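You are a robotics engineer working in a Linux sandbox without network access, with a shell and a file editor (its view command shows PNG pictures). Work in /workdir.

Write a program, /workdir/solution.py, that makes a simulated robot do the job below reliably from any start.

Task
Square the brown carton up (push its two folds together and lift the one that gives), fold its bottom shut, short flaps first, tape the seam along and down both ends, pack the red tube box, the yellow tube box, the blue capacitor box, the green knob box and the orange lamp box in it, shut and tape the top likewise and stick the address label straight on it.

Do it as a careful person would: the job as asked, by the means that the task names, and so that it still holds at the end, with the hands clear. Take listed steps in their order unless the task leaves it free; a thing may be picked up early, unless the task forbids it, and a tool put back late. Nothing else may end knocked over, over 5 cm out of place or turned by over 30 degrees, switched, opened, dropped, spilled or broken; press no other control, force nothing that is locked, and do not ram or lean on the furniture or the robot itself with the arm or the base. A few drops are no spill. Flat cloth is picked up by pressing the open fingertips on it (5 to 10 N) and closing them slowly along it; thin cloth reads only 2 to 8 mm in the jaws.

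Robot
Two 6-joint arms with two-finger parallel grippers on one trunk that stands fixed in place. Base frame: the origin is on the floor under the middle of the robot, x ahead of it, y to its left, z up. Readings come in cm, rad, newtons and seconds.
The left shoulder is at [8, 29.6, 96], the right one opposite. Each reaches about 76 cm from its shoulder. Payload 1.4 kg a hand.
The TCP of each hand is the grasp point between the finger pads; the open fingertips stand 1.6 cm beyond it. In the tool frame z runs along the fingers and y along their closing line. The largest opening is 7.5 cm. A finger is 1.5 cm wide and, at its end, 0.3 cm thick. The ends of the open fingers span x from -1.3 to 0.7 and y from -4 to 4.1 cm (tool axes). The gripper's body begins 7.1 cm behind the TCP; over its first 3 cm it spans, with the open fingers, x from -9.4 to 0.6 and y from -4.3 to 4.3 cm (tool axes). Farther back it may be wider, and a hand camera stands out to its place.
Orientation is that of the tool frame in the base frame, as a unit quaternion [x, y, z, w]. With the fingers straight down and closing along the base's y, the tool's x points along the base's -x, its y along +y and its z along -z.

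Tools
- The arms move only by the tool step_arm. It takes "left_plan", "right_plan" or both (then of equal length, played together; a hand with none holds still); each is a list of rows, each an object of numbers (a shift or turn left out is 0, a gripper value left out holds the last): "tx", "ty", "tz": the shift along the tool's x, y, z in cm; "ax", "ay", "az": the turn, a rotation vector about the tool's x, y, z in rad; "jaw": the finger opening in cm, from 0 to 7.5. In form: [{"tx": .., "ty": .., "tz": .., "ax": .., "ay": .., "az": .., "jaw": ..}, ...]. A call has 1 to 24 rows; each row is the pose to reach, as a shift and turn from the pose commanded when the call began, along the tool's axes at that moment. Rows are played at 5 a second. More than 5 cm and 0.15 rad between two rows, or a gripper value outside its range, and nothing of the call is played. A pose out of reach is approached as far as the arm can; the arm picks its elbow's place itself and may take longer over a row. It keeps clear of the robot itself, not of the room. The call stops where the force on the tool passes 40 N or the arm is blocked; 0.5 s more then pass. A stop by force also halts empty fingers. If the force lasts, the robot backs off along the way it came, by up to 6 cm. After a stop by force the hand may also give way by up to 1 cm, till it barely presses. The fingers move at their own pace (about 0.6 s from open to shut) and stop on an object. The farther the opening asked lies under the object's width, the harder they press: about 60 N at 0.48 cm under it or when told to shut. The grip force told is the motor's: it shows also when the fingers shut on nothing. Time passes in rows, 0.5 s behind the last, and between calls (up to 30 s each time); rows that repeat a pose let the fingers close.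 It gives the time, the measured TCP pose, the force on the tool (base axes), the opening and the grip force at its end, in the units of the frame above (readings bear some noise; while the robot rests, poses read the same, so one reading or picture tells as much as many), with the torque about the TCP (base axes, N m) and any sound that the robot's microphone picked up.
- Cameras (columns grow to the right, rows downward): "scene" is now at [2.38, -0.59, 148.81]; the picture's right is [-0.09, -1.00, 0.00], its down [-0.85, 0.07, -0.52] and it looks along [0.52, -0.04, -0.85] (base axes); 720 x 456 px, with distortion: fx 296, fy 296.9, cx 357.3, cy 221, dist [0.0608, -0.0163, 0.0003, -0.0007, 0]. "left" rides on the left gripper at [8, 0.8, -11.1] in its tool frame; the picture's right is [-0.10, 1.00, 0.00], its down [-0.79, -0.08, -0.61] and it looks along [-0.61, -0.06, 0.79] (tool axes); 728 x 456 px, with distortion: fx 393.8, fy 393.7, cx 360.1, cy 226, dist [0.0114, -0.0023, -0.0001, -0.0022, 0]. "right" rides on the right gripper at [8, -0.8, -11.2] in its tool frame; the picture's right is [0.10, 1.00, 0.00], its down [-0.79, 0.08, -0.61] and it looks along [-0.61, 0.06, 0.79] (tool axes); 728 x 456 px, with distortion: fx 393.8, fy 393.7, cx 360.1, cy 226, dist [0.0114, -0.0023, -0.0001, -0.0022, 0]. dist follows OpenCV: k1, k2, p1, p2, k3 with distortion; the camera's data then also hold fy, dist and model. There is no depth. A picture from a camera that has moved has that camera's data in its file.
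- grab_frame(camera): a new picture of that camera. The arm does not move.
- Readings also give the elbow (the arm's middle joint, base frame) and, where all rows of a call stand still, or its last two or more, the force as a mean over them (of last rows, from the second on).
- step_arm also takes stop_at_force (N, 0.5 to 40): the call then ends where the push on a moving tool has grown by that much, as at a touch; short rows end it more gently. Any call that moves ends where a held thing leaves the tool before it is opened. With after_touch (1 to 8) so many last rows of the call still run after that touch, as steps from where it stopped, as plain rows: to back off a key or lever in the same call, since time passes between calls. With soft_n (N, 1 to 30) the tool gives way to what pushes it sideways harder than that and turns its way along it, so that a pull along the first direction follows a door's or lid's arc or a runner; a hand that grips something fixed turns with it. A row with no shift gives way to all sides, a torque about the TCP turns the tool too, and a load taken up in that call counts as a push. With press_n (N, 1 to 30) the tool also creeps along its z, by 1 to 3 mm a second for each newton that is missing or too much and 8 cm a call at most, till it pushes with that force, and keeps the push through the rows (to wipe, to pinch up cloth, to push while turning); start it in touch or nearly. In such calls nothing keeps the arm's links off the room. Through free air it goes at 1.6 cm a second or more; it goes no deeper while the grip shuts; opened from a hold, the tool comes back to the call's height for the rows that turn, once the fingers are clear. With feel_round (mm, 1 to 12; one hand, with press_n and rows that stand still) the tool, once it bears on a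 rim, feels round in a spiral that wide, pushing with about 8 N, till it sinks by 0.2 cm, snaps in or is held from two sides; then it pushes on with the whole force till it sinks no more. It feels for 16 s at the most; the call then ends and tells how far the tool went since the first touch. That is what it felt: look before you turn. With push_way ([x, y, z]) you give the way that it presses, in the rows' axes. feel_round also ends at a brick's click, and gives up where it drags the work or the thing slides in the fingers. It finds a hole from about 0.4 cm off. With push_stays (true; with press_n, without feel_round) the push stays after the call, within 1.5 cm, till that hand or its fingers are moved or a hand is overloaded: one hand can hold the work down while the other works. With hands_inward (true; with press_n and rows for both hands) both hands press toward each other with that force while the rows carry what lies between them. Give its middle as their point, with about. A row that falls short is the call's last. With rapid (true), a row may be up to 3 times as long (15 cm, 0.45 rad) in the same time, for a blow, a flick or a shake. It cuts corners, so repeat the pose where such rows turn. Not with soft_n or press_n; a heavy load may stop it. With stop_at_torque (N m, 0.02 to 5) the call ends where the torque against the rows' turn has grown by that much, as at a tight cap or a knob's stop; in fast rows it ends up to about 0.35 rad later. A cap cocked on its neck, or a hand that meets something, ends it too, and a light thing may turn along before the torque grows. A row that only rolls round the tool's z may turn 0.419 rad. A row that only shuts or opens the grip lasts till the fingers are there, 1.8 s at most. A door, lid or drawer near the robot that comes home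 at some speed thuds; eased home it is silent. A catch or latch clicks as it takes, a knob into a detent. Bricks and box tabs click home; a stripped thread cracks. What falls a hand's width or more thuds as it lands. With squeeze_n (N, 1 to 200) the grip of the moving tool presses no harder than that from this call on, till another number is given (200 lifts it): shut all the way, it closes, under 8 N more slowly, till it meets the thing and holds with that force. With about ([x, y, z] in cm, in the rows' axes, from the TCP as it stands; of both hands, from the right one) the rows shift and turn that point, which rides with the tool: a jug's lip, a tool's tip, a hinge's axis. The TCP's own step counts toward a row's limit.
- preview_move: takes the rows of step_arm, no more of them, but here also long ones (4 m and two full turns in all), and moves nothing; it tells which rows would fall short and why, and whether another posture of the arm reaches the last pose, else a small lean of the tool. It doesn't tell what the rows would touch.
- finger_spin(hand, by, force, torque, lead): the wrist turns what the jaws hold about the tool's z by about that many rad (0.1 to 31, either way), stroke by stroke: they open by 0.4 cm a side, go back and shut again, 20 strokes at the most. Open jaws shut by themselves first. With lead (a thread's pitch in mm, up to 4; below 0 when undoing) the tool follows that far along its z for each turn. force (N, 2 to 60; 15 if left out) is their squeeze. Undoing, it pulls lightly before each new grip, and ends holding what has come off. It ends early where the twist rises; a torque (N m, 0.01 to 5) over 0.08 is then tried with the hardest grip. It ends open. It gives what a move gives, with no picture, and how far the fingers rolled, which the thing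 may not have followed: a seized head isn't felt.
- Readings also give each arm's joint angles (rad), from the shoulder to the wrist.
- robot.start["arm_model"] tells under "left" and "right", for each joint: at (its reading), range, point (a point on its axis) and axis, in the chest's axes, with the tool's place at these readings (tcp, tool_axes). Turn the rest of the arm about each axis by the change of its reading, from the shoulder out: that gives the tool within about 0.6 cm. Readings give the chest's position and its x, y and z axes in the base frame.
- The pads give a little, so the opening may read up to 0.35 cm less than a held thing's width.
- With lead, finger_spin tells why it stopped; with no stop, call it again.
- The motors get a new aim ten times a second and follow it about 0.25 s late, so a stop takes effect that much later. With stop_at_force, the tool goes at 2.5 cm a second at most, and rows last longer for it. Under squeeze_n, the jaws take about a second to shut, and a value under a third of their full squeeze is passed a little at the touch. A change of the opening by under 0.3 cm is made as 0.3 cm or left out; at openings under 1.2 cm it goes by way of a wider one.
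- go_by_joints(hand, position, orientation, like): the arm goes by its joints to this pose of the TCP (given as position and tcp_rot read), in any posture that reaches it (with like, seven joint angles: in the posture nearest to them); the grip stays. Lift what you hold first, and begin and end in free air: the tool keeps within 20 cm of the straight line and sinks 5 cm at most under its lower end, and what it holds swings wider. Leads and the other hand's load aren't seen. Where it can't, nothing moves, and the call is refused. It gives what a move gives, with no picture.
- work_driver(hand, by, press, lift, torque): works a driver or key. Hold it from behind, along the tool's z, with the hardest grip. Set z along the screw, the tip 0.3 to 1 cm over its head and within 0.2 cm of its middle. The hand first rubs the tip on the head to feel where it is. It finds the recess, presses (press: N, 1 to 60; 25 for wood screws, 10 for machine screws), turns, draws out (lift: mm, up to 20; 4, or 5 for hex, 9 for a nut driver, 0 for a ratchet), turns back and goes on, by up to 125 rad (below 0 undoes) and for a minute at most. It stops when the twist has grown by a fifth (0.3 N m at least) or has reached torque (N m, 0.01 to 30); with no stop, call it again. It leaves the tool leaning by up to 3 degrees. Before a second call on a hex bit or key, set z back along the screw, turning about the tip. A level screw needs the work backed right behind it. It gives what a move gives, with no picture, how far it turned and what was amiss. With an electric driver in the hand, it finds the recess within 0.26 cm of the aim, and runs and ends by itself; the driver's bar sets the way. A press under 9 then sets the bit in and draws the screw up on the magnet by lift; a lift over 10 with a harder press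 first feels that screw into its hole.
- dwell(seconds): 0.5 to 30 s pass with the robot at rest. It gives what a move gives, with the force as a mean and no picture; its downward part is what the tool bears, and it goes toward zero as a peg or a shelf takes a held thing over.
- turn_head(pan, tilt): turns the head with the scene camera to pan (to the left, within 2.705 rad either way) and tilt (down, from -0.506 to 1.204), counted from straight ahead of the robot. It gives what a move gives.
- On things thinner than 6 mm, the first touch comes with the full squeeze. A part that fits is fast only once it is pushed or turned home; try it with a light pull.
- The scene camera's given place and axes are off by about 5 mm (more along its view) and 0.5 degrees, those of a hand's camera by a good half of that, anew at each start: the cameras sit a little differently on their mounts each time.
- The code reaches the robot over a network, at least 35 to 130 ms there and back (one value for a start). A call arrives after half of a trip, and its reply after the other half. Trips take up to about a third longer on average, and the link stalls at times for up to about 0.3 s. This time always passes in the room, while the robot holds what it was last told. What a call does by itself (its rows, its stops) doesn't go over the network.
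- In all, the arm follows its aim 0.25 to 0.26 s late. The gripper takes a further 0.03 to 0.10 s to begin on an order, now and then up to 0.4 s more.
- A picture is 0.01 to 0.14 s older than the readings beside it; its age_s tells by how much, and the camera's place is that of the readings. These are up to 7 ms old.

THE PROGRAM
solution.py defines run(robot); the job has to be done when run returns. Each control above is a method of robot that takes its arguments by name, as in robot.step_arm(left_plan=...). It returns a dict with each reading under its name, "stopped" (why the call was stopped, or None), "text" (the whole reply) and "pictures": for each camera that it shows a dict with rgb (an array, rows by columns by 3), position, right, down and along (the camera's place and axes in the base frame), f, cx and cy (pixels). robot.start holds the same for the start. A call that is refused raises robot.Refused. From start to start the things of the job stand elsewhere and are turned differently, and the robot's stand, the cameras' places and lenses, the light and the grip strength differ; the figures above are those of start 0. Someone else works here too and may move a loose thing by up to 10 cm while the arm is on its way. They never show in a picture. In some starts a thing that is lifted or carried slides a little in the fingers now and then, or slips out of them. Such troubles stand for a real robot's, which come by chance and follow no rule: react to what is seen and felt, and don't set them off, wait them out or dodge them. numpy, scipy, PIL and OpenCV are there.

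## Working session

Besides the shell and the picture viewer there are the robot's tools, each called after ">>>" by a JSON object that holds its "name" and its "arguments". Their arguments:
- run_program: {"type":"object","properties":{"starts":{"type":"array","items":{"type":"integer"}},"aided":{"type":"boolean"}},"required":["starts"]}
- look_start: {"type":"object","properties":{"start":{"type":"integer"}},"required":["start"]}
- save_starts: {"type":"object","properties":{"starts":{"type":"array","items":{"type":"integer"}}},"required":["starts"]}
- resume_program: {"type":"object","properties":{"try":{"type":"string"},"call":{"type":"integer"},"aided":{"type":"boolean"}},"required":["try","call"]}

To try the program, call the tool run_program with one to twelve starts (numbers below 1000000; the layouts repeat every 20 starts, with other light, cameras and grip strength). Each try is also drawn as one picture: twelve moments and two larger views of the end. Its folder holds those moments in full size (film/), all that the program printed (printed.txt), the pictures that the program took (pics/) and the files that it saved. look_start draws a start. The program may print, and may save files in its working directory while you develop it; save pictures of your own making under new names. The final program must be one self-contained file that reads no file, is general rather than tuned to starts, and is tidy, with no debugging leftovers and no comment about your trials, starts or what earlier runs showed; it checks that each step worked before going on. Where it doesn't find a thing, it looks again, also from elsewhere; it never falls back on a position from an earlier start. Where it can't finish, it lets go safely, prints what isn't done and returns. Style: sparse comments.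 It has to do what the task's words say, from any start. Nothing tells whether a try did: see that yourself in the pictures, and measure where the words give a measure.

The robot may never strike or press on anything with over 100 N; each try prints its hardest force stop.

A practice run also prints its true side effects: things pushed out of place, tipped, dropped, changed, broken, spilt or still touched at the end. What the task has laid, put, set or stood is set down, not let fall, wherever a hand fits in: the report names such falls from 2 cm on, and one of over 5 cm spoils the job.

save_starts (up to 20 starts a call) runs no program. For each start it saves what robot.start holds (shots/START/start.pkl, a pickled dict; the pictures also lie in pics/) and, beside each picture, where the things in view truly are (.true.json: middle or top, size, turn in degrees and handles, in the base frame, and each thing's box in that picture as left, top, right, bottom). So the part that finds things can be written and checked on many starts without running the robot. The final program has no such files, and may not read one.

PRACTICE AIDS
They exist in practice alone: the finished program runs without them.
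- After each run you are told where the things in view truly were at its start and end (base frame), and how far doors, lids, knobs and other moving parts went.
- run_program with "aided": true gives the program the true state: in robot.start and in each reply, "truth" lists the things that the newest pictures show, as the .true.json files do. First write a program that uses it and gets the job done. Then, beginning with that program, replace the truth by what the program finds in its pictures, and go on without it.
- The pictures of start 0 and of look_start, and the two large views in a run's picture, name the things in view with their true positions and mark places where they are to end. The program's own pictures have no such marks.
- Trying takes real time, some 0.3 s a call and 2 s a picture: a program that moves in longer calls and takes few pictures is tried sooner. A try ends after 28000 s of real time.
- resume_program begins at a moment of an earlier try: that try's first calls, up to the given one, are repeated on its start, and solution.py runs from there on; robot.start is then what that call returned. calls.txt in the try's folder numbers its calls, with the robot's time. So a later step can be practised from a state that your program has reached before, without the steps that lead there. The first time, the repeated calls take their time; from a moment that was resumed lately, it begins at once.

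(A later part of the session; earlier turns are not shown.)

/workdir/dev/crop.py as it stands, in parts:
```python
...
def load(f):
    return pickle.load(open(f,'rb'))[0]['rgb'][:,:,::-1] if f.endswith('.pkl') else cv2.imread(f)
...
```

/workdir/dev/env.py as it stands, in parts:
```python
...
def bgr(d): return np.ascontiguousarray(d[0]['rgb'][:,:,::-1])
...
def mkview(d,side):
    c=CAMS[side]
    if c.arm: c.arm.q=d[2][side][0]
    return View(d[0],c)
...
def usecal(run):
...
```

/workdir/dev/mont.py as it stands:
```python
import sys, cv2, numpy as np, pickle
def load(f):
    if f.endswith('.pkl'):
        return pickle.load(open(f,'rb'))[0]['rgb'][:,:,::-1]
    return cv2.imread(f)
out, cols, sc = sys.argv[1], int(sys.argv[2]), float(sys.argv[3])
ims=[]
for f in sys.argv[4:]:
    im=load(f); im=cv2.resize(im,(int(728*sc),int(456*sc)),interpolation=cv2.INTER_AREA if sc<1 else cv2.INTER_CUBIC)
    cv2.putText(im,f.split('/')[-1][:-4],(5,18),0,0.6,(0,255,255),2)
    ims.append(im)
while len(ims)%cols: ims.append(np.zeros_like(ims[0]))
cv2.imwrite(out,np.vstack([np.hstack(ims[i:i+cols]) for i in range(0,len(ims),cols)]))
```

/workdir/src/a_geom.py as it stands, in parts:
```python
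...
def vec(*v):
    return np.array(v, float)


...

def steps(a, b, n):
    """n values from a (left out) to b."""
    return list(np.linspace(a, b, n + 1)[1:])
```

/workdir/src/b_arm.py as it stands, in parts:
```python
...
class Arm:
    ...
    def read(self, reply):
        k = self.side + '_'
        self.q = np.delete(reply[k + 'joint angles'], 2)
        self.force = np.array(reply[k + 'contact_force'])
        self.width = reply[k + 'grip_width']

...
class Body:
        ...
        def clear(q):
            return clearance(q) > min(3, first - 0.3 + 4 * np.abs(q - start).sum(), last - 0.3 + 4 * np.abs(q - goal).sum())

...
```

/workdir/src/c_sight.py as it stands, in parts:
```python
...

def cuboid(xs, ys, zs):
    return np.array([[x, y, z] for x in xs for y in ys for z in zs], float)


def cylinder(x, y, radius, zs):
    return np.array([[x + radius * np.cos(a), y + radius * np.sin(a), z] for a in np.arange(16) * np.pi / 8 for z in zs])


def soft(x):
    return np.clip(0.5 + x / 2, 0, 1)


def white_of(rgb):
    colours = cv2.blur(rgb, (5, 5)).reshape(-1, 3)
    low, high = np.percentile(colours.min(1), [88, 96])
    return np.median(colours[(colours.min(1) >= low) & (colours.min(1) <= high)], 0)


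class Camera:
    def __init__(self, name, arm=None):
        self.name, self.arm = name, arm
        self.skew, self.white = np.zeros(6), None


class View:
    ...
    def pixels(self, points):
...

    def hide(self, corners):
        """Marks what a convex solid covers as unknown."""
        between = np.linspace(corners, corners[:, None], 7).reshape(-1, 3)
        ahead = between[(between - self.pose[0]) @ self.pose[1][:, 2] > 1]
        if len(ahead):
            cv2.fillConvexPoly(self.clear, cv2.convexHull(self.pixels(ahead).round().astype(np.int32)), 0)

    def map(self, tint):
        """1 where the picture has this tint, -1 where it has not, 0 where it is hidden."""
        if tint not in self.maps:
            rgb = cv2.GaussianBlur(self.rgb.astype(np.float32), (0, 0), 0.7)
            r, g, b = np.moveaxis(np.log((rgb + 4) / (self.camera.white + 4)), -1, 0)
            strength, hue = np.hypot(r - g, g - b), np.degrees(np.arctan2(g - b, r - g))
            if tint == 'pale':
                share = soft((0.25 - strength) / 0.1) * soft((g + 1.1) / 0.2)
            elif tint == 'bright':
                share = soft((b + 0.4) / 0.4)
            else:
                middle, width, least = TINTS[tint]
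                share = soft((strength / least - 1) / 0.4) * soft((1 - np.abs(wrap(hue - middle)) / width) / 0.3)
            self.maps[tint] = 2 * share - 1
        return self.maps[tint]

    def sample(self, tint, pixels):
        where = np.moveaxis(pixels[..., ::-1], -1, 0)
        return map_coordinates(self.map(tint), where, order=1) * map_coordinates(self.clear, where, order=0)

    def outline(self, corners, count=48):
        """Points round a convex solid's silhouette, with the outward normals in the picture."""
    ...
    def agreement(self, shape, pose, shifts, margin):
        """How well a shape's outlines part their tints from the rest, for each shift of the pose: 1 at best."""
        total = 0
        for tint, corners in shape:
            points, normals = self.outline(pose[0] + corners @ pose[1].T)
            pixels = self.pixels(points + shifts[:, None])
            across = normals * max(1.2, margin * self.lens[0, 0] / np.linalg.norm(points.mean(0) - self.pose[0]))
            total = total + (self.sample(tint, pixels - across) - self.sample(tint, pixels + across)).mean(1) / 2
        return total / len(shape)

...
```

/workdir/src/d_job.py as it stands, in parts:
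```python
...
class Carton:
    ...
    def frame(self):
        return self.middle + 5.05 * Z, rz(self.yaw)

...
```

```bash
cd /workdir; for f in e12 e33 e41 e43 e44 e45; do echo "#### $f"; cat dev/$f.py; done
```

```text
#### e12
def run(robot):
    b = begin(robot); L, R = b.arms
    b.robot.truth = b.extra['truth']
    O, W = cframe(b)
    A, C = O + W @ [0, 12, 0], O + W @ [0, -29, 0]
    RL, RR = rx(-35) @ ry(-10) @ DOWN, rx(38) @ ry(-10) @ DOWN
    b.swing({L: L.joints(*tip(A + [0, 1.5, 8], RL)), R: R.joints(*tip(C + [0, -1.5, 8], RR))})
    b.move(L, tip(A + [0, 1.5, 1.5], RL)); b.move(R, tip(C + [0, -1.5, 1.5], RR)); b.settle(L, R)
    for a in (L, R):
        b.shift(a, vec(0, 0, -2), speed=0.4); show(b, a, tag='down')
    zl, zr = L.tip[2], R.tip[2]
    b.move(L, tip([A[0], A[1] + 0.2, zl - 0.3], RL), speed=0.4)
    b.move(R, tip([C[0], C[1] - 1.5, zr + 0.6], RR), speed=0.4); b.settle(R)
    b.move(R, tip([C[0], C[1] + 0.3, zr + 0.6], RR), speed=0.4); show(b, L, R)
    ramp(b, {L: [0, -6, -6], R: [0, 6, 0]}); show(b, L, R, tag='6N')
    c0 = R.tip
    b.shift(R, vec(0, 0, 2), speed=0.4)
    ramp(b, {L: [0, -14, -8], R: [0, 14, 0]}); show(b, L, R)
    def arc(t0, t1):
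        aims = {L: [], R: []}
        for t in np.arange(t0 + 2.5, t1 + 0.1, 2.5):
            F = np.interp(t, [8, 30], [14, 6]); s, c = np.sin(np.radians(t)), np.cos(np.radians(t))
            P = c0 + [0, 17 * (1 - c), 17 * s - 0.6]
            u = unit(A - P) * [0, 1, 1]
            R.load = (u * F, vec(0, 0, TIP)); L.load = (vec(0, -u[1] * F, -4), vec(0, 0, TIP))
            aims[R].append(R.command(R.joints(*tip(P, RR))))
            aims[L].append(L.command(L.joints(*tip(A + [0, 0.2, zl - 74.3], RL))))
        b.drive(aims); show(b, L, R, tag='arc%d' % t1); pic(b, 'scene', 's%d' % t1); angles(b)
    arc(7.5, 85)
    def arc2(t0, t1, F=4):
        aims = []
        for t in np.linspace(t0, t1, int(abs(t1 - t0) / 3) + 1)[1:]:
            s, c = np.sin(np.radians(t)), np.cos(np.radians(t))
            R.load = (vec(0, F * 0.25 * (t < 120), -F), vec(0, 0, TIP))
            aims.append(R.command(R.joints(*tip(c0 + [0, 17 * (1 - c), 17 * s - 0.6], RR))))
        b.drive({R: aims}); show(b, R, tag='arc%d' % t1); pic(b, 'scene', 's%d' % t1); angles(b)
    ramp(b, {L: [0, -2, -4], R: [0, 2.5, -8]}); show(b, L, R)
    ramp(b, {L: [0, 0, 0]}); L.load = None
    b.shift(L, vec(0, 3, 4), speed=0.7); pic(b, 'scene', 's85'); angles(b); b.shift(L, vec(-5, 15, 18))
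    snap(b, 'sq90', truth=b.robot.truth, c0=c0)
    arc2(85, 110, 8); arc2(110, 130, 6); arc2(130, 150, 4)
    ramp(b, {R: [0, 0, 0]}); arc2(150, 130, 0); arc2(130, 110, 0); arc2(110, 90, 0); arc2(90, 70, 0); arc2(70, 50, 0)
    R.load = None
    b.shift(R, vec(0, -5, 3), speed=0.6); pic(b, 'scene', 'b0'); angles(b)
    snap(b, 'free', truth=b.robot.truth)
#### e33
def hand(a, az, be, ro): return rz(a.sign * az) @ ry(-be) @ rz(a.sign * ro) @ DOWN
RO = vec(14.15, -5.05, 0)
gp, gr = vec(-4.2, -1.7, -0.5), ry(-20) @ rz(180) @ DOWN
def gframe(tilt, yaw):
    t = rz(yaw) @ X
    return turn(np.radians(tilt) * np.cross(Z, t)) @ np.column_stack([-Z, -t, np.cross(Z, t)])
def gpose(c, tilt, yaw):
    Rg = gframe(tilt, yaw)
    return c + Rg @ (gp - RO), Rg @ gr
def run(robot):
    b = begin(robot); L, R = b.arms
    O, W = vec(41, -3.1, 92.65), rz(20)
    G0, GR = vec(53.4, -43.3, 76.9), rz(10)
    g1, r1 = vec(-6.3, -1.7, 0), ry(-20) @ DOWN
    P, Q = G0 + GR @ g1, GR @ r1
    b.swing({R: R.joints(P - 8 * Q[:, 2], Q)}, {R: 5.5}); pic(b, 'right', 'g0')
    b.move(R, (P, Q), speed=1); b.jaw(R, 0)
    R.weight = (vec(0, 0, 4), r1.T @ (vec(3, 0, 0) - g1)); R.load = None
    G1, GR1 = vec(50, -43, 76.9), rz(65)
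    b.move(R, (P + 6 * Z, Q), (G1 + GR1 @ g1 + 6 * Z, GR1 @ r1), (G1 + GR1 @ g1, GR1 @ r1), speed=1.5); R.weight = None
    b.shift(R, vec(0, 0, -0.2)); b.jaw(R, 5.5); b.shift(R, vec(0, 0, 9))
    P, Q = G1 + GR1 @ gp, GR1 @ gr
    b.swing({R: R.joints(P + 8 * Z, Q)}); pic(b, 'right', 'g1'); g = b.robot.seen.get('red tape gun', dict(centre=G1, yaw=65)); log(g)
    P, Q = g['centre'] + rz(g['yaw']) @ gp, rz(g['yaw']) @ gr
    b.move(R, (P + 4 * Z, Q), speed=1); b.settle(R); b.move(R, (P, Q), speed=1); b.jaw(R, 0); show(b, R)
    R.weight = (vec(0, 0, 4), gr.T @ (vec(3, 0, 0) - gp))
    b.shift(R, vec(0, 0, 7), speed=1.5); b.shift(R, vec(-8, 0, 16))
    b.swing({R: R.joints(*gpose(O + W @ vec(0, -19, -4), 0, 110))}); b.settle(R, rounds=3); show(b, R)
    pic(b, 'right', 'g3'); log(b.robot.seen.get('red tape gun')); cstate(b, 'ready', 's3'); pic(b, 'left')
    P, Q = R.pose(); log('expected centre', P + Q @ gr.T @ -gp)
    snap(b, 'gun', truth=b.robot.truth)
#### e41
def run(robot):
    job, b, L, R = begin(robot); room10(b); job.bench = vec(41, 0); job.table = 30, 49.3, -54.5; job.unpacked = list(BOXES)
    park = vec(51, -47, 76.9), rz(65)
    for n in BOXES: job.find(n)
    job.take_gun(TAPING_GRIP); job.lay_gun(park); b.room['gun'] = block(51, -47, 65, 15.5, 6.3, 5.8)
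    job.unpacked.remove('orange'); job.make_room(job.work_zones()); job.rest(); job.look()
    job.stand_upright()
    for name, x, level in (('red', -2.4, 0), ('yellow', 3, 0), ('blue', -2.5, 4), ('orange', 0.5, 0)):
        if name == 'orange': job.rest(L)
        job.pack(name, x, level)
    job.rest(); job.look(); snap(job, 'packed'); b.room.pop('gun')
    job.bend_short_flaps(125, 102); job.rest(); job.look()
    job.slide(Carton('upright', 39.5, -3, 19)); job.rest(); job.look(); snap(job, 'tshort')
    job.shut(); cstate(b); snap(job, 'tshut')
    job.take_gun(TAPING_GRIP)
    log(job.strip()); show(b, R); cstate(b)
    job.lay_gun(park); job.rest(); job.look(); snap(job, 'ttaped')
#### e43
def lab(b, tag, cam='left'):
    pic(b, cam, tag); t = b.robot.seen.get('address label'); log(tag, t and {k: v for k, v in t.items() if k not in ('box', 'name')})
    if t:
        P, R = b.left.pose(); log('     in tool', R.T @ (np.array(t['centre']) - P))
def run(robot):
    job, b, L, R = begin(robot); c = job.carton
    label = vec(68.5, 20.8, 81.5), rz(0)
    b.room['feeder'] = block(74, 20.8, 0, 7.8, 5.3, 7.5)
    grips = [tip(vec(-3.7, 0, 0), ry(tilt - 90) @ rz(roll) @ DOWN) for tilt in (25, 30, 35) for roll in (90, -90)]
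    ways = [[compose(label, (P - d * X, Q)) for d in (5, 0)] for P, Q in grips]
    log([round(job.rate(L, w, ['feeder']), 2) for w in ways])
    k = 1; w = ways[k]; log(k)
    b.travel(L, w[0], jaw=3.5); b.settle(L); lab(b, 'l0')
    b.move(L, w[1], speed=0.7); b.settle(L); lab(b, 'l1'); show(b, L)
    b.jaws({L: 0}, squeeze_n=200); lab(b, 'l2'); show(b, L)
    b.shift(L, vec(0, 0, 2), speed=0.4); lab(b, 'l3'); show(b, L)
    b.shift(L, vec(-1, 0, 3), speed=0.5); lab(b, 'l4'); show(b, L)
    b.shift(L, vec(-3, 0, 4), speed=0.7); lab(b, 'l5'); show(b, L)
    b.shift(L, vec(-6, 0, 4), speed=1); lab(b, 'l6'); show(b, L); lab(b, 'l7', 'scene')
    snap(job, 'peeled')
#### e44
def lab(b, tag, cam='left'):
    pic(b, cam, tag); t = b.robot.seen.get('address label'); c = JOB.carton
    log(tag, t and ((rz(-c.yaw) @ (np.array(t['centre']) - c.frame[0])).round(2), t['yaw'], t['tilt'], t['foot_top_z']))
def view(job, arm, at, z, name, d=12):
    b = job.body; z = unit(z)
    ways = []
    for k in (5, 0, -5):
        for a in range(0, 360, 30):
            R = axes(z, x=rz(a) @ X + k * Z); ways.append([(at - R @ vec(-5, 0, d), R)])
    P, R = ways[job.best(arm, ways)][0]
    b.travel(arm, (P, R), jaw=7); b.settle(arm); pic(b, arm.side, name)
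def run(robot):
    global JOB
    job, b, L, R = begin(robot); c = job.carton; JOB = job
    view(job, R, vec(79, -23, 81), vec(1, 0.2, -0.6), 'card', 7); job.rest(R)
    Q = rz(-90) @ ry(25 - 90) @ rz(-90) @ DOWN
    x = -3.3
    def held(angle, up=0, back=0): return c.at(vec(x, -5.7 + back + 9.4 * np.cos(np.radians(angle)), 9.4 * np.sin(np.radians(angle)) + up), Q)
    L.held = np.array([[0, -1, 6, 4], [0, -2, 9, 4]])
    b.travel(L, held(37, 5)); b.settle(L); lab(b, 'l0'); L.held = L.held[:0]
    b.move(L, held(37, 1), speed=1); b.settle(L); lab(b, 'l1')
    b.move(L, held(37, 0), held(30), speed=0.4); lab(b, 'l2')
    b.move(L, held(20), held(10), held(5), speed=0.5); b.settle(L); lab(b, 'l3'); show(b, L)
    G = R.hand(70, 30)
    b.travel(R, c.at(vec(x, -4.5, 4), G), jaw=0); b.move(R, c.at(vec(x, -4.5, 0.3), G), speed=0.8); b.press({R: -8 * Z}); show(b, R)
    b.track([{R: c.push(vec(x, y, 0.2), G, -8 * Z)} for y in steps(-4.5, -0.5, 6)]); lab(b, 'l4')
    b.move(L, held(5, 0.7), jaws={L: 1.5}); b.wait(0.5); lab(b, 'l5')
    b.move(L, held(5, 0.7, 4), speed=0.5); lab(b, 'l6'); show(b, L)
    b.move(L, held(5, 6, 9), speed=1.5); lab(b, 'l7')
    b.track([{R: c.push(vec(x, y, 0.2), G, -8 * Z)} for y in steps(-0.5, 5.5, 8)]); show(b, R)
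    b.press({R: 0 * Z}); b.shift(R, 5 * Z); job.rest(); lab(b, 'l8', 'scene'); angles(b)
    view(job, R, c.at(vec(x, 0, 0), DOWN)[0], vec(0.5, 0.6, -1), 'l9', 9); job.rest(R)
    snap(job, 'label')
#### e45
CAL = [[0.15, -0.38, 2.71, -0.28, 1.71, -1.86], [0.73, -0.15, 1.56, 1.25, 2.34, -1.25], [0.35, -0.1, 1.6, 1.35, 1.57, 0.2],
       [-0.38, -0.57, 2.45, 0.78, 0.35, 1.18], [-0.05, 0.26, 1.39, 1.02, 0.67, 1.64], [-0.45, -0.7, 2.21, 1.26, 0.35, 1.28]]
def down(arm, at, yaw):
    Q = rz(yaw) @ ry(-5) @ DOWN
    return arm.joints(at + Q @ vec(4, 0, -14), Q)
def run(robot):
    job, b, L, R = begin(robot)
    b.room.update(far=block(98, 0, 0, 50, 80, 31), low=block(50, 0, 0, 50, 80, 12), wall=block(0, 94, 0, 100, 50, 90))
    robot.turn_head(pan=0, tilt=0.98)
    if ROOM:
        for k, (p, t) in enumerate(((0, 0.1), (1.3, 0.2), (-1.3, 0.2), (2.5, 0.3))):
            robot.turn_head(pan=p, tilt=t); pic(b, 'scene', 'room%d' % k)
        robot.turn_head(pan=0, tilt=0.98)
    for a in (L, R): b.travel(a, HOME, jaw=0)
    pic(b, 'scene', 's0')
    for a in (L, R):
        for k, q in enumerate(CAL):
            b.travel(a, np.array(q)); pic(b, a.side, 'c%s%d' % (a.side[0], k))
        b.travel(a, down(a, vec(38, 22 if a is L else -38, 78), a.sign * 15), jaw=7); pic(b, a.side, 'd' + a.side[0])
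        b.travel(a, HOME)
    pic(b, 'scene', 's1')
ROOM = False
```

```bash
cd /workdir; cat tmp/k2.py tmp/k4.py tmp/v3.py; python3 tmp/v3.py; python3 dev/mont.py tmp/m.png 2 1.0 runs/059_start8/s0.pkl runs/060_start{10,7,15}/s0.pkl
```

```text
exec(open('dev/env.py').read())
import time
NM={'red':'red tube box','yellow':'yellow tube box','blue':'blue capacitor box','green':'green knob box','orange':'orange lamp box'}
BOXES = {'red': vec(10, 4, 4), 'yellow': vec(10, 4, 4), 'blue': vec(7, 4.5, 3), 'green': vec(7, 5, 3.2), 'orange': vec(6.5, 3.5, 3)}
for run in RUNS:
    t0=time.time(); pts=usecal(run); T=alltruth(run); c=np.array(T['address label']['centre']); k=(np.abs(pts-c)<[4,3,1.5]).all(1)
    print(run,len(pts),'%.0fs'%(time.time()-t0),'label z',k.sum(),np.percentile(pts[k,2],[25,50,75]))
    v=mkview(ld('s0',run),'scene'); v.hide(cuboid([-10,17],[-43,43],[88])); out=[]
    for n,sz in BOXES.items():
        t=T[NM[n]]; sh=[(n,cuboid(*zip(-sz/2,sz/2)))]; (P,Q),sc=v.fit(sh,(np.array(t['centre']),rz(0)),5,90)
        out.append('%s %s %.1f s%.2f'%(n[0],(P-t['centre'])[:2],wrap(heading(Q)-t['yaw']-90,180),sc))
    print('  ',' | '.join(out))
    for side in ('left','right'):
        v=mkview(ld('d'+side[0],run),side); out=[]; seen=things(ld('d'+side[0],run)[1])
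        for n,sz in BOXES.items():
            if NM[n] not in seen: continue
            t=T[NM[n]]; sh=[(n,cuboid(*zip(-sz/2,sz/2)))]; (P,Q),sc=v.fit(sh,(np.array(t['centre']),rz(0)),5,90)
            if sc>.5: out.append('%s %s %.1f s%.2f'%(n[0],(P-t['centre'])[:2],wrap(heading(Q)-t['yaw']-90,180),sc))
        print('  ',side,' | '.join(out),np.degrees(CAMS[side].arm.offset))
    print('   skew',CAMS['scene'].skew*[1,1,1,57,57,57])
exec(open('dev/env.py').read())
from scipy.optimize import minimize
NM={'red':'red tube box','yellow':'yellow tube box','blue':'blue capacitor box','green':'green knob box'}
BOXES = {'red': vec(10, 4, 4), 'yellow': vec(10, 4, 4), 'blue': vec(7, 4.5, 3), 'green': vec(7, 5, 3.2)}
OFFS={8:(-.1,.05),10:(.05,.15),7:(-.15,.1),15:(-.35,.1),19:(-.45,0)}
D=[]
for run in RUNS:
    usecal(run); T=alltruth(run); off=vec(*OFFS[int(run.split('start')[1])],0)
    V=[mkview(ld('s0',run),'scene')]+[mkview(ld(n,run),'right') for n in ('dr','cr0','cr1','cr2')]+[mkview(ld(n,run),'left') for n in ('cl1','cl2')]
    for v in V:
        for t in ('red','tape','brown','pale','bright'): v.map(t)
        if v.arm: v.clear[150:,170:560]=0
    V[0].hide(cuboid([-10,17],[-43,43],[88]))
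    D.append((T,V,off))
def tune(name,mk,x0,yaw=0,views=range(5)):
    def f(x,m): return -np.mean([V[k].agreement(mk(x),(np.array(T[name]['centre'])+off,rz(T[name]['yaw']+yaw)),np.zeros((1,3)),m)[0] for T,V,off in D if name in T for k in views])
    x=np.array(x0,float)
    for m in (.6,.25,.1): r=minimize(f,x,args=(m,),method='Nelder-Mead',options=dict(initial_simplex=np.vstack([x,x+np.eye(len(x))*m]),maxfev=400)); x=r.x
    print(name,x,-r.fun)
G='red tape gun'
tune(G,lambda x:[('red',cylinder(x[0],x[1],x[2],[x[3]]))],[3.9,1.1,3.7,2.5],views=(0,1))
tune(G,lambda x:[('tape',cylinder(x[0],x[1],x[2],x[3:5]))],[4,1,5.25,-2.4,2.4],views=(0,1))
tune(G,lambda x:[('red',cuboid(x[:2],x[2:4],x[4:]))],[-15.3,-2.5,-2.8,-.6,-1.5,1.5],views=(0,1))
tune('brown carton',lambda x:[('brown',cuboid(x[:2],x[2:4],[-.2,x[4]]))],[-13.6,13.6,-28.8,11.9,1],90,views=(0,))
tune('leaflet',lambda x:[('pale',np.array([[a,y,z] for a,z in ((x[0],-13.3),(x[1],x[2])) for y in (-x[3],x[3])]))],[-9.5,6.3,13,21],90,views=(0,2,3,4))
tune(G,lambda x:[('pale',cuboid(x[:2],x[2:],[-2.9]))],[-23.4,42.6,-11.3,92.7],-10,views=(0,))
tune('address label',lambda x:[('bright',cuboid(x[:2],x[2:],[0]))],[-5.7,5.7,-3.8,3.8],90,views=(0,))
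import json,glob,numpy as np
for s in range(20):
    T={}
    for f in sorted(glob.glob(f'shots/{s}/pics/*.true.json')):
        t=json.load(open(f)); t=t['things'] if isinstance(t,dict) else t
        for x in t: T[x['name']]=x
    def g(n,o=90):
        x=T.get(n); 
        return '%3.0f %3.0f %4.0f'%(x['centre'][0],x['centre'][1],(x['yaw']+o+180)%360-180) if x else '      -     '
    print('%2d'%s,'|'.join([g('brown carton'),g('address label'),g('leaflet'),g('roll of packing paper')[:7],g('red tape gun',0),*[g(n)[:7] for n in ('red tube box','yellow tube box','blue capacitor box','green knob box','orange lamp box')]]))
 0  47  -2   24| 66  23  -23|      -     |      -| 53 -43   10| 39  18| 38  37| 66   4| 52  29| 33 -35
 1  41  -7  -11| 62  17    9|      -     |      -|      -     | 28  10| 43  30| 51  20| 40  21| 27 -43
 2  46  -7    9| 75  12   11|      -     |      -|      -     | 45  11| 41  20| 57  12| 54  27| 42 -46
 3  41   5    0| 66  26  -18|      -     |      -| 53 -38   10| 44  26| 55  23| 40  39| 55  40| 41 -28
 4  42   0   10| 65  18   31|      -     |      -| 43 -43   10| 39  40| 28  20| 43  20| 49  37| 28 -39
 5  42  -6  -11| 62  17   15|      -     |      -|      -     | 45  12| 35  29| 64   3| 48  18| 40 -39
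 6  46   1  -15| 69  23    4|      -     |      -|      -     | 36  19| 47  37| 48  22| 30  32| 36 -36
 7  40  -6   86| 62  16   -5|      -     |      -|      -     | 52  20| 40  21| 51  13| 36  36| 40 -28
 8  28  -5   -6| 52  18   -8|      -     |      -|      -     | 19  22| 40  16| 47  -2| 40  27| 22 -46
 9  44  -1    9| 70  19   -8|      -     |      -| 53 -43   10| 39  36| 37  23| 59  16| 51  35| 41 -37
10  49  -1    0| 68  21    0|      -     |      -|      -     | 36  17| 50  19| 57  34| 59  24| 38 -37
11  44   4    1| 69  28   -2|      -     |      -|      -     | 45  25| 38  39| 49  35| 60  26| 44 -36
12  44  -6    0| 64  16    0|      -     |      -| 48 -48   10| 31  22| 40  27| 48  13| 53  30| 34 -42
13  38  -3    6| 60  25  -25|      -     |      -|      -     | 30  18| 36  31| 31  39| 48  19| 28 -37
14  44  -6    0| 64  16    0|      -     |      -|      -     | 33  13| 34  23| 55  12| 49  30| 34 -42
15  32  -6   -6| 53  14   14|      -     |      -|      -     | 29  12| 24  24| 51  -7| 42  20| 26 -47
16  39   9    0| 58  31    0|      -     |      -|      -     | 26  29| 36  44| 49  29| 26  42| 28 -27
17  48  -6   -6| 67  15   12|      -     |      -|      -     | 44  17| 41  26| 68   2| 57  22| 40 -40
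18  49   2    0| 68  21    0|      -     |      -|      -     | 34  21| 45  30| 69   3| 44  22| 38 -37
19  51   1  -16| 68  30    1|      -     |      -| 53 -38   10| 41  24| 43  34| 54  24| 56  37| 39 -36
```

View /workdir/tmp/m.png

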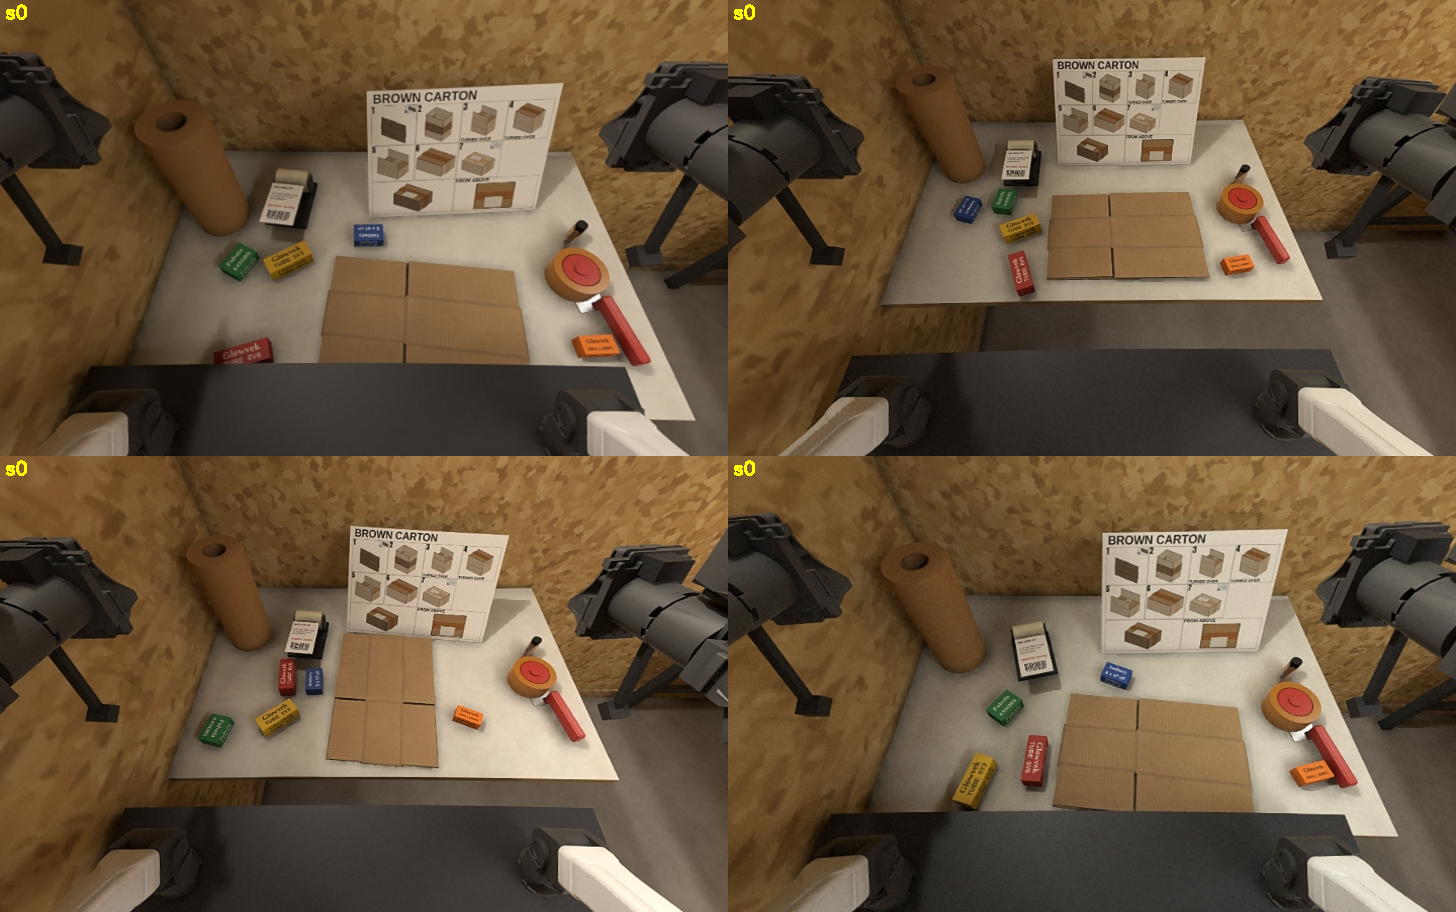

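```bash
cd /workdir; cat dev/e21.py | head -30; cat dev/e37.py dev/e36.py; ls runs/055*/ | tr '\n' ' '; ls runs/050*/ | tr '\n' ' '; ls runs/058*/ | tr '\n' ' '; ls runs/055*/pics | head -5; ls runs/031*/ runs/012*/ runs/014*| tr '\n' ' '
```

```text
def tumble(b, C0, yaw0, C1, yaw1, high=91.5, FF=10, p0=-68):
    L, R = b.arms
    def hands(C, yaw, psi, gap, F, up=0):
        W = rz(yaw); u = W @ Y
        return {a: (tip(C - a.sign * u * (12.4 + gap), W @ ry(psi + p0) @ rx(a.sign * 78) @ rz(-a.sign * 90) @ DOWN), a.sign * u * F + up * Z) for a in b.arms}
    pre = hands(C0 + 6 * Z, yaw0, 15, 5, 0)
    b.swing({a: a.joints(*p) for a, (p, F) in pre.items()}, {L: 7.5, R: 7.5})
    both(b, {a: p for a, (p, F) in hands(C0, yaw0, 0, 2, 0).items()}, 1.5)
    track(b, [hands(C0, yaw0, 0, g, 0) for g in np.linspace(2, 0, 6)] + [hands(C0, yaw0, 0, 0, F) for F in np.linspace(0, FF, 8)])
    show(b, L, R, tag='held'); cstate(b, 'held', 't1')
    fr = []
    for s in np.linspace(0, 1, 36)[1:]:
        r = np.clip((s - 0.1) / 0.8, 0, 1)
        C = C0 + (C1 - C0) * r; C[2] = np.interp(s, [0, 0.25, 0.75, 1], [C0[2], high, high, C1[2] + 1])
        fr.append(hands(C, yaw0 + (yaw1 - yaw0) * r, 90 * r, 0, FF, 1.3))
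    track(b, fr[:17]); cstate(b, 'mid', 't2'); track(b, fr[17:]); show(b, L, R, tag='turned'); cstate(b, 'turned', 't3')
    track(b, [hands(C1 + z * Z, yaw1, 90, 0, FF, z * 1.3) for z in np.linspace(1, -0.3, 5)]); show(b, L, R, tag='down'); cstate(b, 'down')
    track(b, [hands(C1 - 0.3 * Z, yaw1, 90, 0, F) for F in np.linspace(FF, 0, 6)] + [hands(C1 + g * Z, yaw1, 90 - 3 * g, g, 0) for g in np.linspace(0, 5, 8)])
    cstate(b, 'free', 't4')
def run(robot):
    b = begin(robot); L, R = b.arms
    b.shift(R, vec(0, -8, 4))
    tumble(b, vec(47.8, 2.0, 82.7), -2, vec(43, 0, 87.6), 0)
    snap(b, 'S', truth=b.robot.truth)
def aim_cam(arm, eye, at, up=None):
    z = unit(at - eye)
    C = axes(z, y=-Z if up is None else up)
    M = np.array([[-0.10 * -arm.sign, 1.0, 0], [-0.79, 0.08 * arm.sign, -0.61], [-0.61, 0.06 * arm.sign, 0.79]]).T
    M = axes(M[:, 2], x=M[:, 0])
    R = C @ M.T
    return eye - R @ vec(8, -0.8 * arm.sign, -11.2), R
def run(robot):
    job, b, L, R = begin(robot); room10(b)
    c = job.carton
    b.travel(L, job.ramp(1, 90, 6, y=12)[0], jaw=0); pic(b, 'left')
    b.move(L, job.ramp(1, 90, 2)[0], job.ramp(1, 90, 0)[0], speed=1.2); job.hold(); show(b, L)
    job.take_gun(TAPING_GRIP); snap(job, 'gun2')
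    log(job.strip()); show(b, R); pic(b, 'scene'); pic(b, 'right')
    job.lay_gun((vec(50, -43, 76.9), rz(65))); job.rest(); job.look(); snap(job, 'taped')
def run(robot):
    job, b, L, R = begin(robot); room10(b)
    job.place(Carton('inverted', 41, -3, 19)); job.hold_gun(job.extra['g']); R.load = None
    b.shift(R, vec(0, 0, 4)); b.move(R, job.gun_at(-8, 12, 0)[0])
    job.lay_gun((vec(50, -43, 76.9), rz(65))); job.rest(); job.look(); snap(job, 'parked')
    job.turn_round(0); job.rest(); job.look(); snap(job, 'turned')
calls.txt film film.png log.txt p281_scene.pkl p282_scene.pkl p283_scene.pkl p284_scene.pkl p285_scene.pkl p286_scene.pkl p289_right.pkl p296_right.pkl p298_right.pkl p306_scene.pkl p309_left.pkl p323_scene.pkl p327_left.pkl p346_scene.pkl p361_scene.pkl p374_scene.pkl p375_scene.pkl p378_left.pkl p395_scene.pkl p399_left.pkl p416_scene.pkl p419_left.pkl p438_scene.pkl p441_right.pkl p460_scene.pkl p473_scene.pkl p486_scene.pkl p513_scene.pkl p514_scene.pkl p519_right.pkl p526_right.pkl p530_right.pkl p543_scene.pkl p547_right.pkl p557_scene.pkl pics printed.txt snap_packed.pkl snap_tshort.pkl snap_tshut.pkl snap_ttaped.pkl solution.py calls.txt film film.png log.txt p235_left.pkl p239_scene.pkl p243_right.pkl p250_right.pkl p254_right.pkl p266_scene.pkl p267_right.pkl p270_right.pkl p280_scene.pkl pics printed.txt snap_gun2.pkl snap_taped.pkl solution.py calls.txt card.pkl film film.png l0.pkl l1.pkl l2.pkl l3.pkl l4.pkl l5.pkl l6.pkl l7.pkl l8.pkl l9.pkl log.txt pics printed.txt snap_label.pkl solution.py 343_scene.json
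343_scene.png
344_scene.json
344_scene.png
345_scene.json
runs/012_start10/: b0.pkl b1.pkl b2.pkl b3.pkl calls.txt film film.png log.txt pics printed.txt r90.pkl s30.pkl s60.pkl s90.pkl snap_sq90.pkl solution.py  runs/014_start10: b0.pkl calls.txt film film.png log.txt pics printed.txt s110.pkl s130.pkl s150.pkl s50.pkl s70.pkl s85.pkl s90.pkl snap_free.pkl snap_sq90.pkl solution.py  runs/031_start10/: calls.txt film film.png log.txt pics printed.txt snap_short.pkl solution.py 
```

```bash
cd /workdir; r=runs/055_start10; python3 dev/mont.py tmp/m.png 3 0.8 runs/014_start10/b0.pkl runs/029_start10/t4.pkl runs/050_start10/p280_scene.pkl $r/p346_scene.pkl $r/p361_scene.pkl $r/p374_scene.pkl $r/p460_scene.pkl $r/p473_scene.pkl $r/p486_scene.pkl $r/p513_scene.pkl $r/p557_scene.pkl runs/058_start10/l8.pkl; python3 dev/mont.py tmp/m2.png 3 0.8 $r/p519_right.pkl $r/p526_right.pkl $r/p530_right.pkl $r/p547_right.pkl runs/058_start10/card.pkl runs/058_start10/l9.pkl
```

```text
(no output)
```

View /workdir/tmp/m.png

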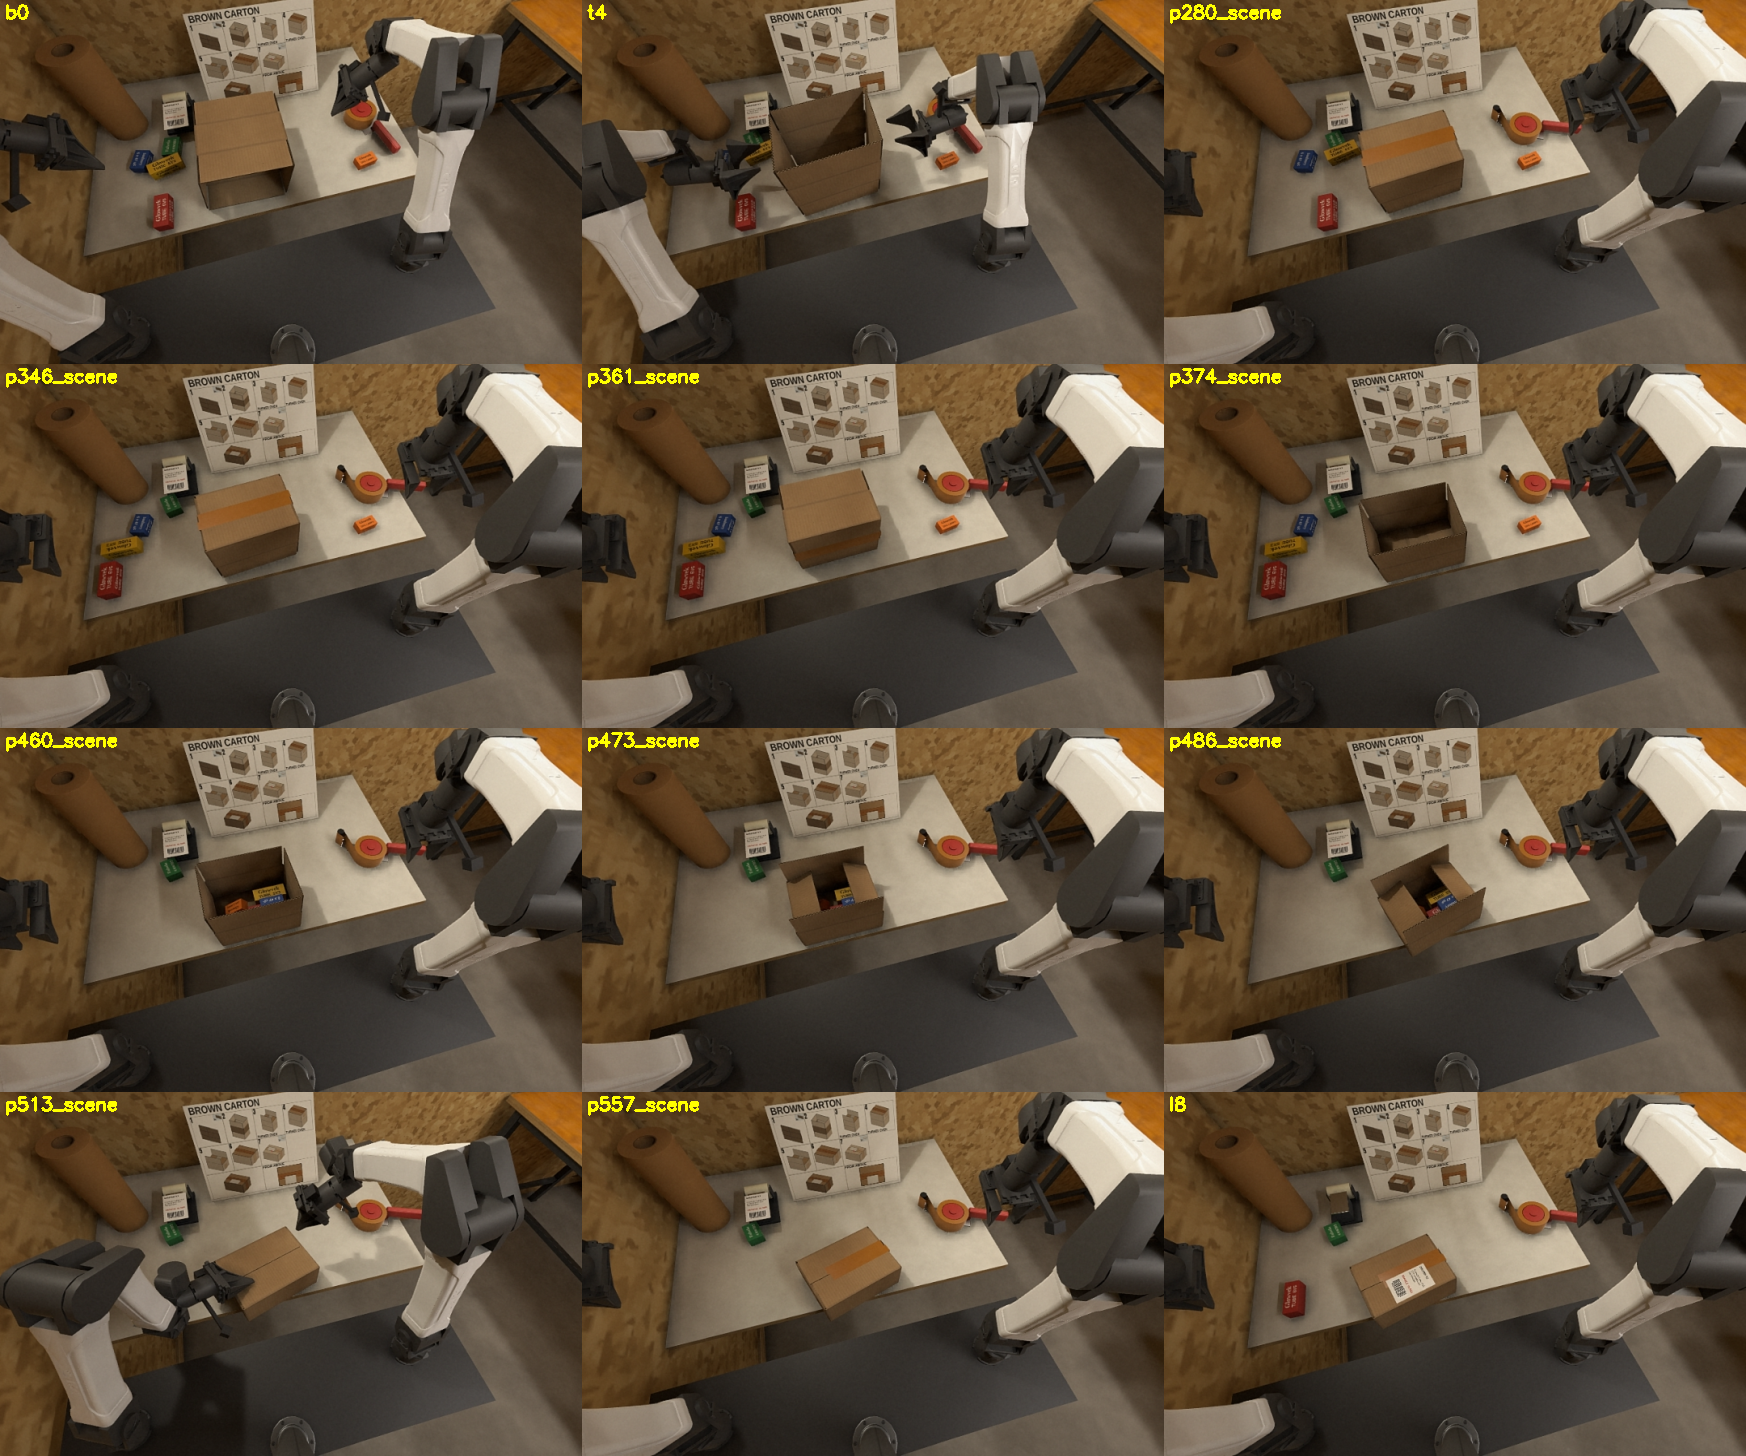

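View /workdir/tmp/m2.png

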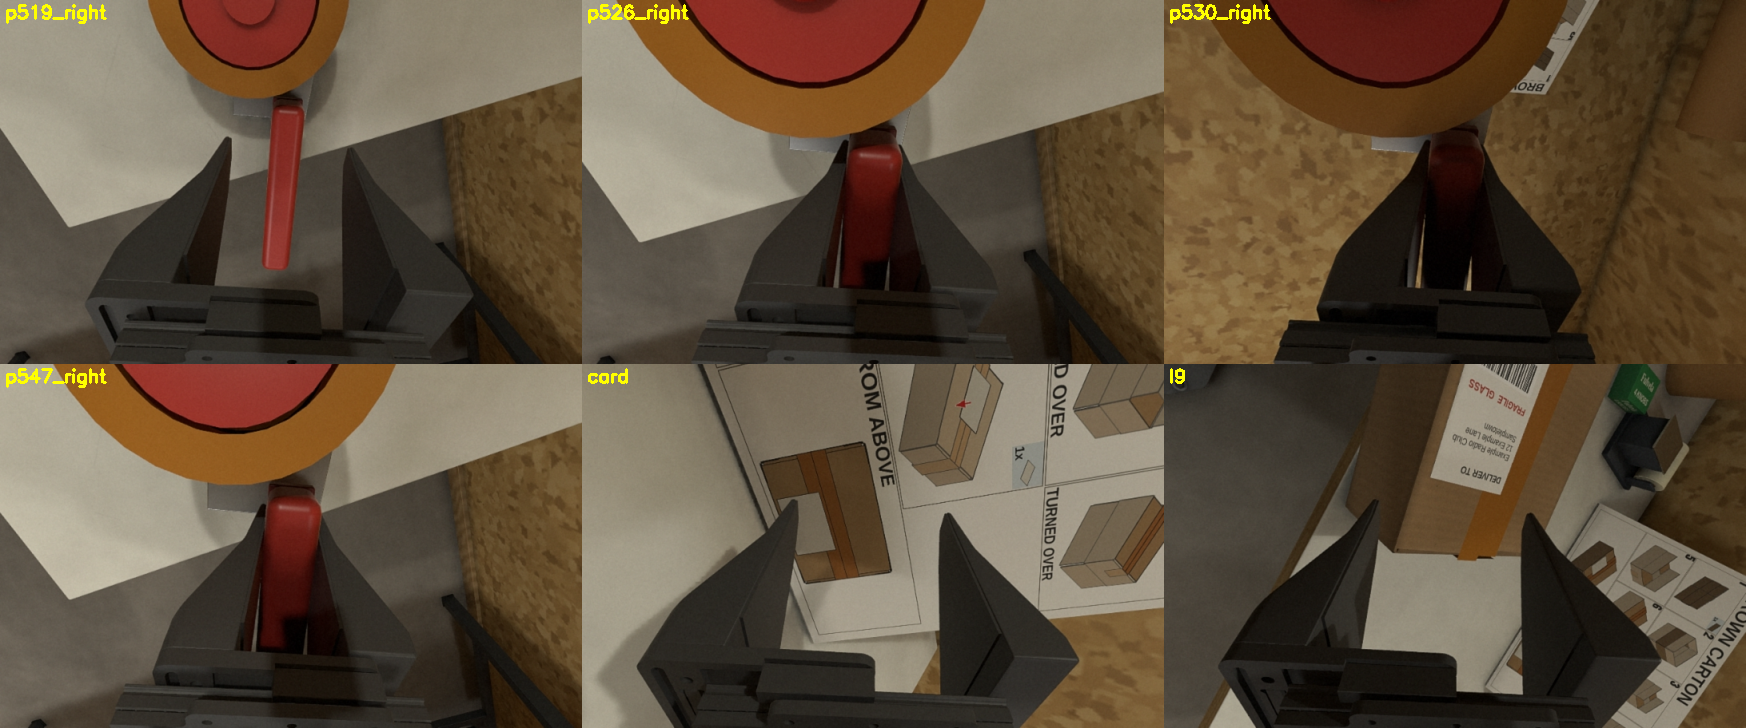

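```bash
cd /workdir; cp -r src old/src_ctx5
python3 - <<'E'
import re
s=open('src/a_geom.py').read()
s=s.replace('''def steps(a, b, n):''','''def cuboid(xs, ys, zs):
    return np.array([[x, y, z] for x in xs for y in ys for z in zs], float)


def cylinder(x, y, radius, zs):
    return np.array([[x + radius * np.cos(a), y + radius * np.sin(a), z] for a in np.arange(24) * np.pi / 12 for z in zs])


def placed(pose, points):
    return pose[0] + points @ pose[1].T


def around(pose, points):
    """The block round some points of a pose's frame."""
    low, high = points.min(0), points.max(0)
    return placed(pose, (low + high) / 2), pose[1], (high - low) / 2


def corners_of(solid):
    return placed(solid, cuboid(*zip(-solid[2], solid[2])))


def steps(a, b, n):''')
open('src/a_geom.py','w').write(s)
s=open('src/c_sight.py').read()
a=s.index('def cuboid'); b=s.index('def soft')
s=s[:a]+s[b:]
a=s.index('    def hide(self'); b=s.index('    def map(self')
s=s[:a]+'''    def cover(self, corners):
        """The pixels that a convex solid covers."""
        mask = np.zeros(self.clear.shape, np.uint8)
        between = np.linspace(corners, corners[:, None], 7).reshape(-1, 3)
        ahead = between[(between - self.pose[0]) @ self.pose[1][:, 2] > 1]
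        if len(ahead):
            cv2.fillConvexPoly(mask, cv2.convexHull(self.pixels(ahead).round().astype(np.int32)), 1)
        return mask

    def without(self, *solids, within=None):
        """The same view, blind to these solids and to all outside another."""
        view = copy.copy(self)
        view.clear = self.clear * (1 if within is None else self.cover(within))
        for corners in solids:
            view.clear *= 1 - self.cover(corners)
        return view

'''+s[b:]
s=s.replace('''"""1 where the picture has this tint, -1 where it has not, 0 where it is hidden."""''','''"""1 where the picture has this tint, 0 where it has not."""''')
s=s.replace("self.maps[tint] = 2 * share - 1","self.maps[tint] = share")
s=s.replace('''    def sample(self, tint, pixels):
        where = np.moveaxis(pixels[..., ::-1], -1, 0)
        return map_coordinates(self.map(tint), where, order=1) * map_coordinates(self.clear, where, order=0)
''','''    def sample(self, tint, pixels):
        """The tint's share at these pixels, and whether they are in sight."""
        where = np.moveaxis(pixels[..., ::-1], -1, 0)
        return map_coordinates(self.map(tint), where, order=1), map_coordinates(self.clear, where, order=0)
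''')
s=s.replace('''            points, normals = self.outline(pose[0] + corners @ pose[1].T)''','''            points, normals = self.outline(placed(pose, corners))''')
s=s.replace('''            total = total + (self.sample(tint, pixels - across) - self.sample(tint, pixels + across)).mean(1) / 2
''','''            (inner, outer), seen = self.sample(tint, np.array([pixels - across, pixels + across]))
            total = total + ((inner - outer) * seen.min(0)).mean(1)
''')
open('src/c_sight.py','w').write(s)
s=open('src/a_geom.py').read()
open('src/a_geom.py','w').write('import copy\n\n'+s)
E
cat > tmp/h1.py <<'E'
exec(open('dev/env.py').read())
usecal('runs/060_start10')
JAW=np.vstack([cuboid([-0.9,0.5],[-0.05,0.5],[1.75]),cuboid([-8.7,0.6],[-0.05,2.4],[-5.5,-7])]); RAIL=cuboid([-9.4,0.6],[-5.3,5.3],[-7,-10])
ims=[]
for f in ('055_start10/p519_right','055_start10/p526_right','058_start10/l9','060_start10/cl2'):
    d=pickle.load(open('runs/'+f+'.pkl','rb')); side='left' if 'cl' in f else 'right'; v=mkview(d,side); w=d[2][side][2]
    pose=v.arm.pose(v.q); u=v.without(placed(pose,RAIL),*[placed(pose,(JAW+Y*w/2)*vec(1,s,1)) for s in (1,-1)])
    im=bgr(d); im=(255*(im/255.)**.6).astype(np.uint8); im[...,1][u.clear==0]+=50; ims.append(im)
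cv2.imwrite('tmp/m.png',np.vstack([np.hstack(ims[:2]),np.hstack(ims[2:])]))
E
python3 tmp/h1.py
```

```text
(no output)
```

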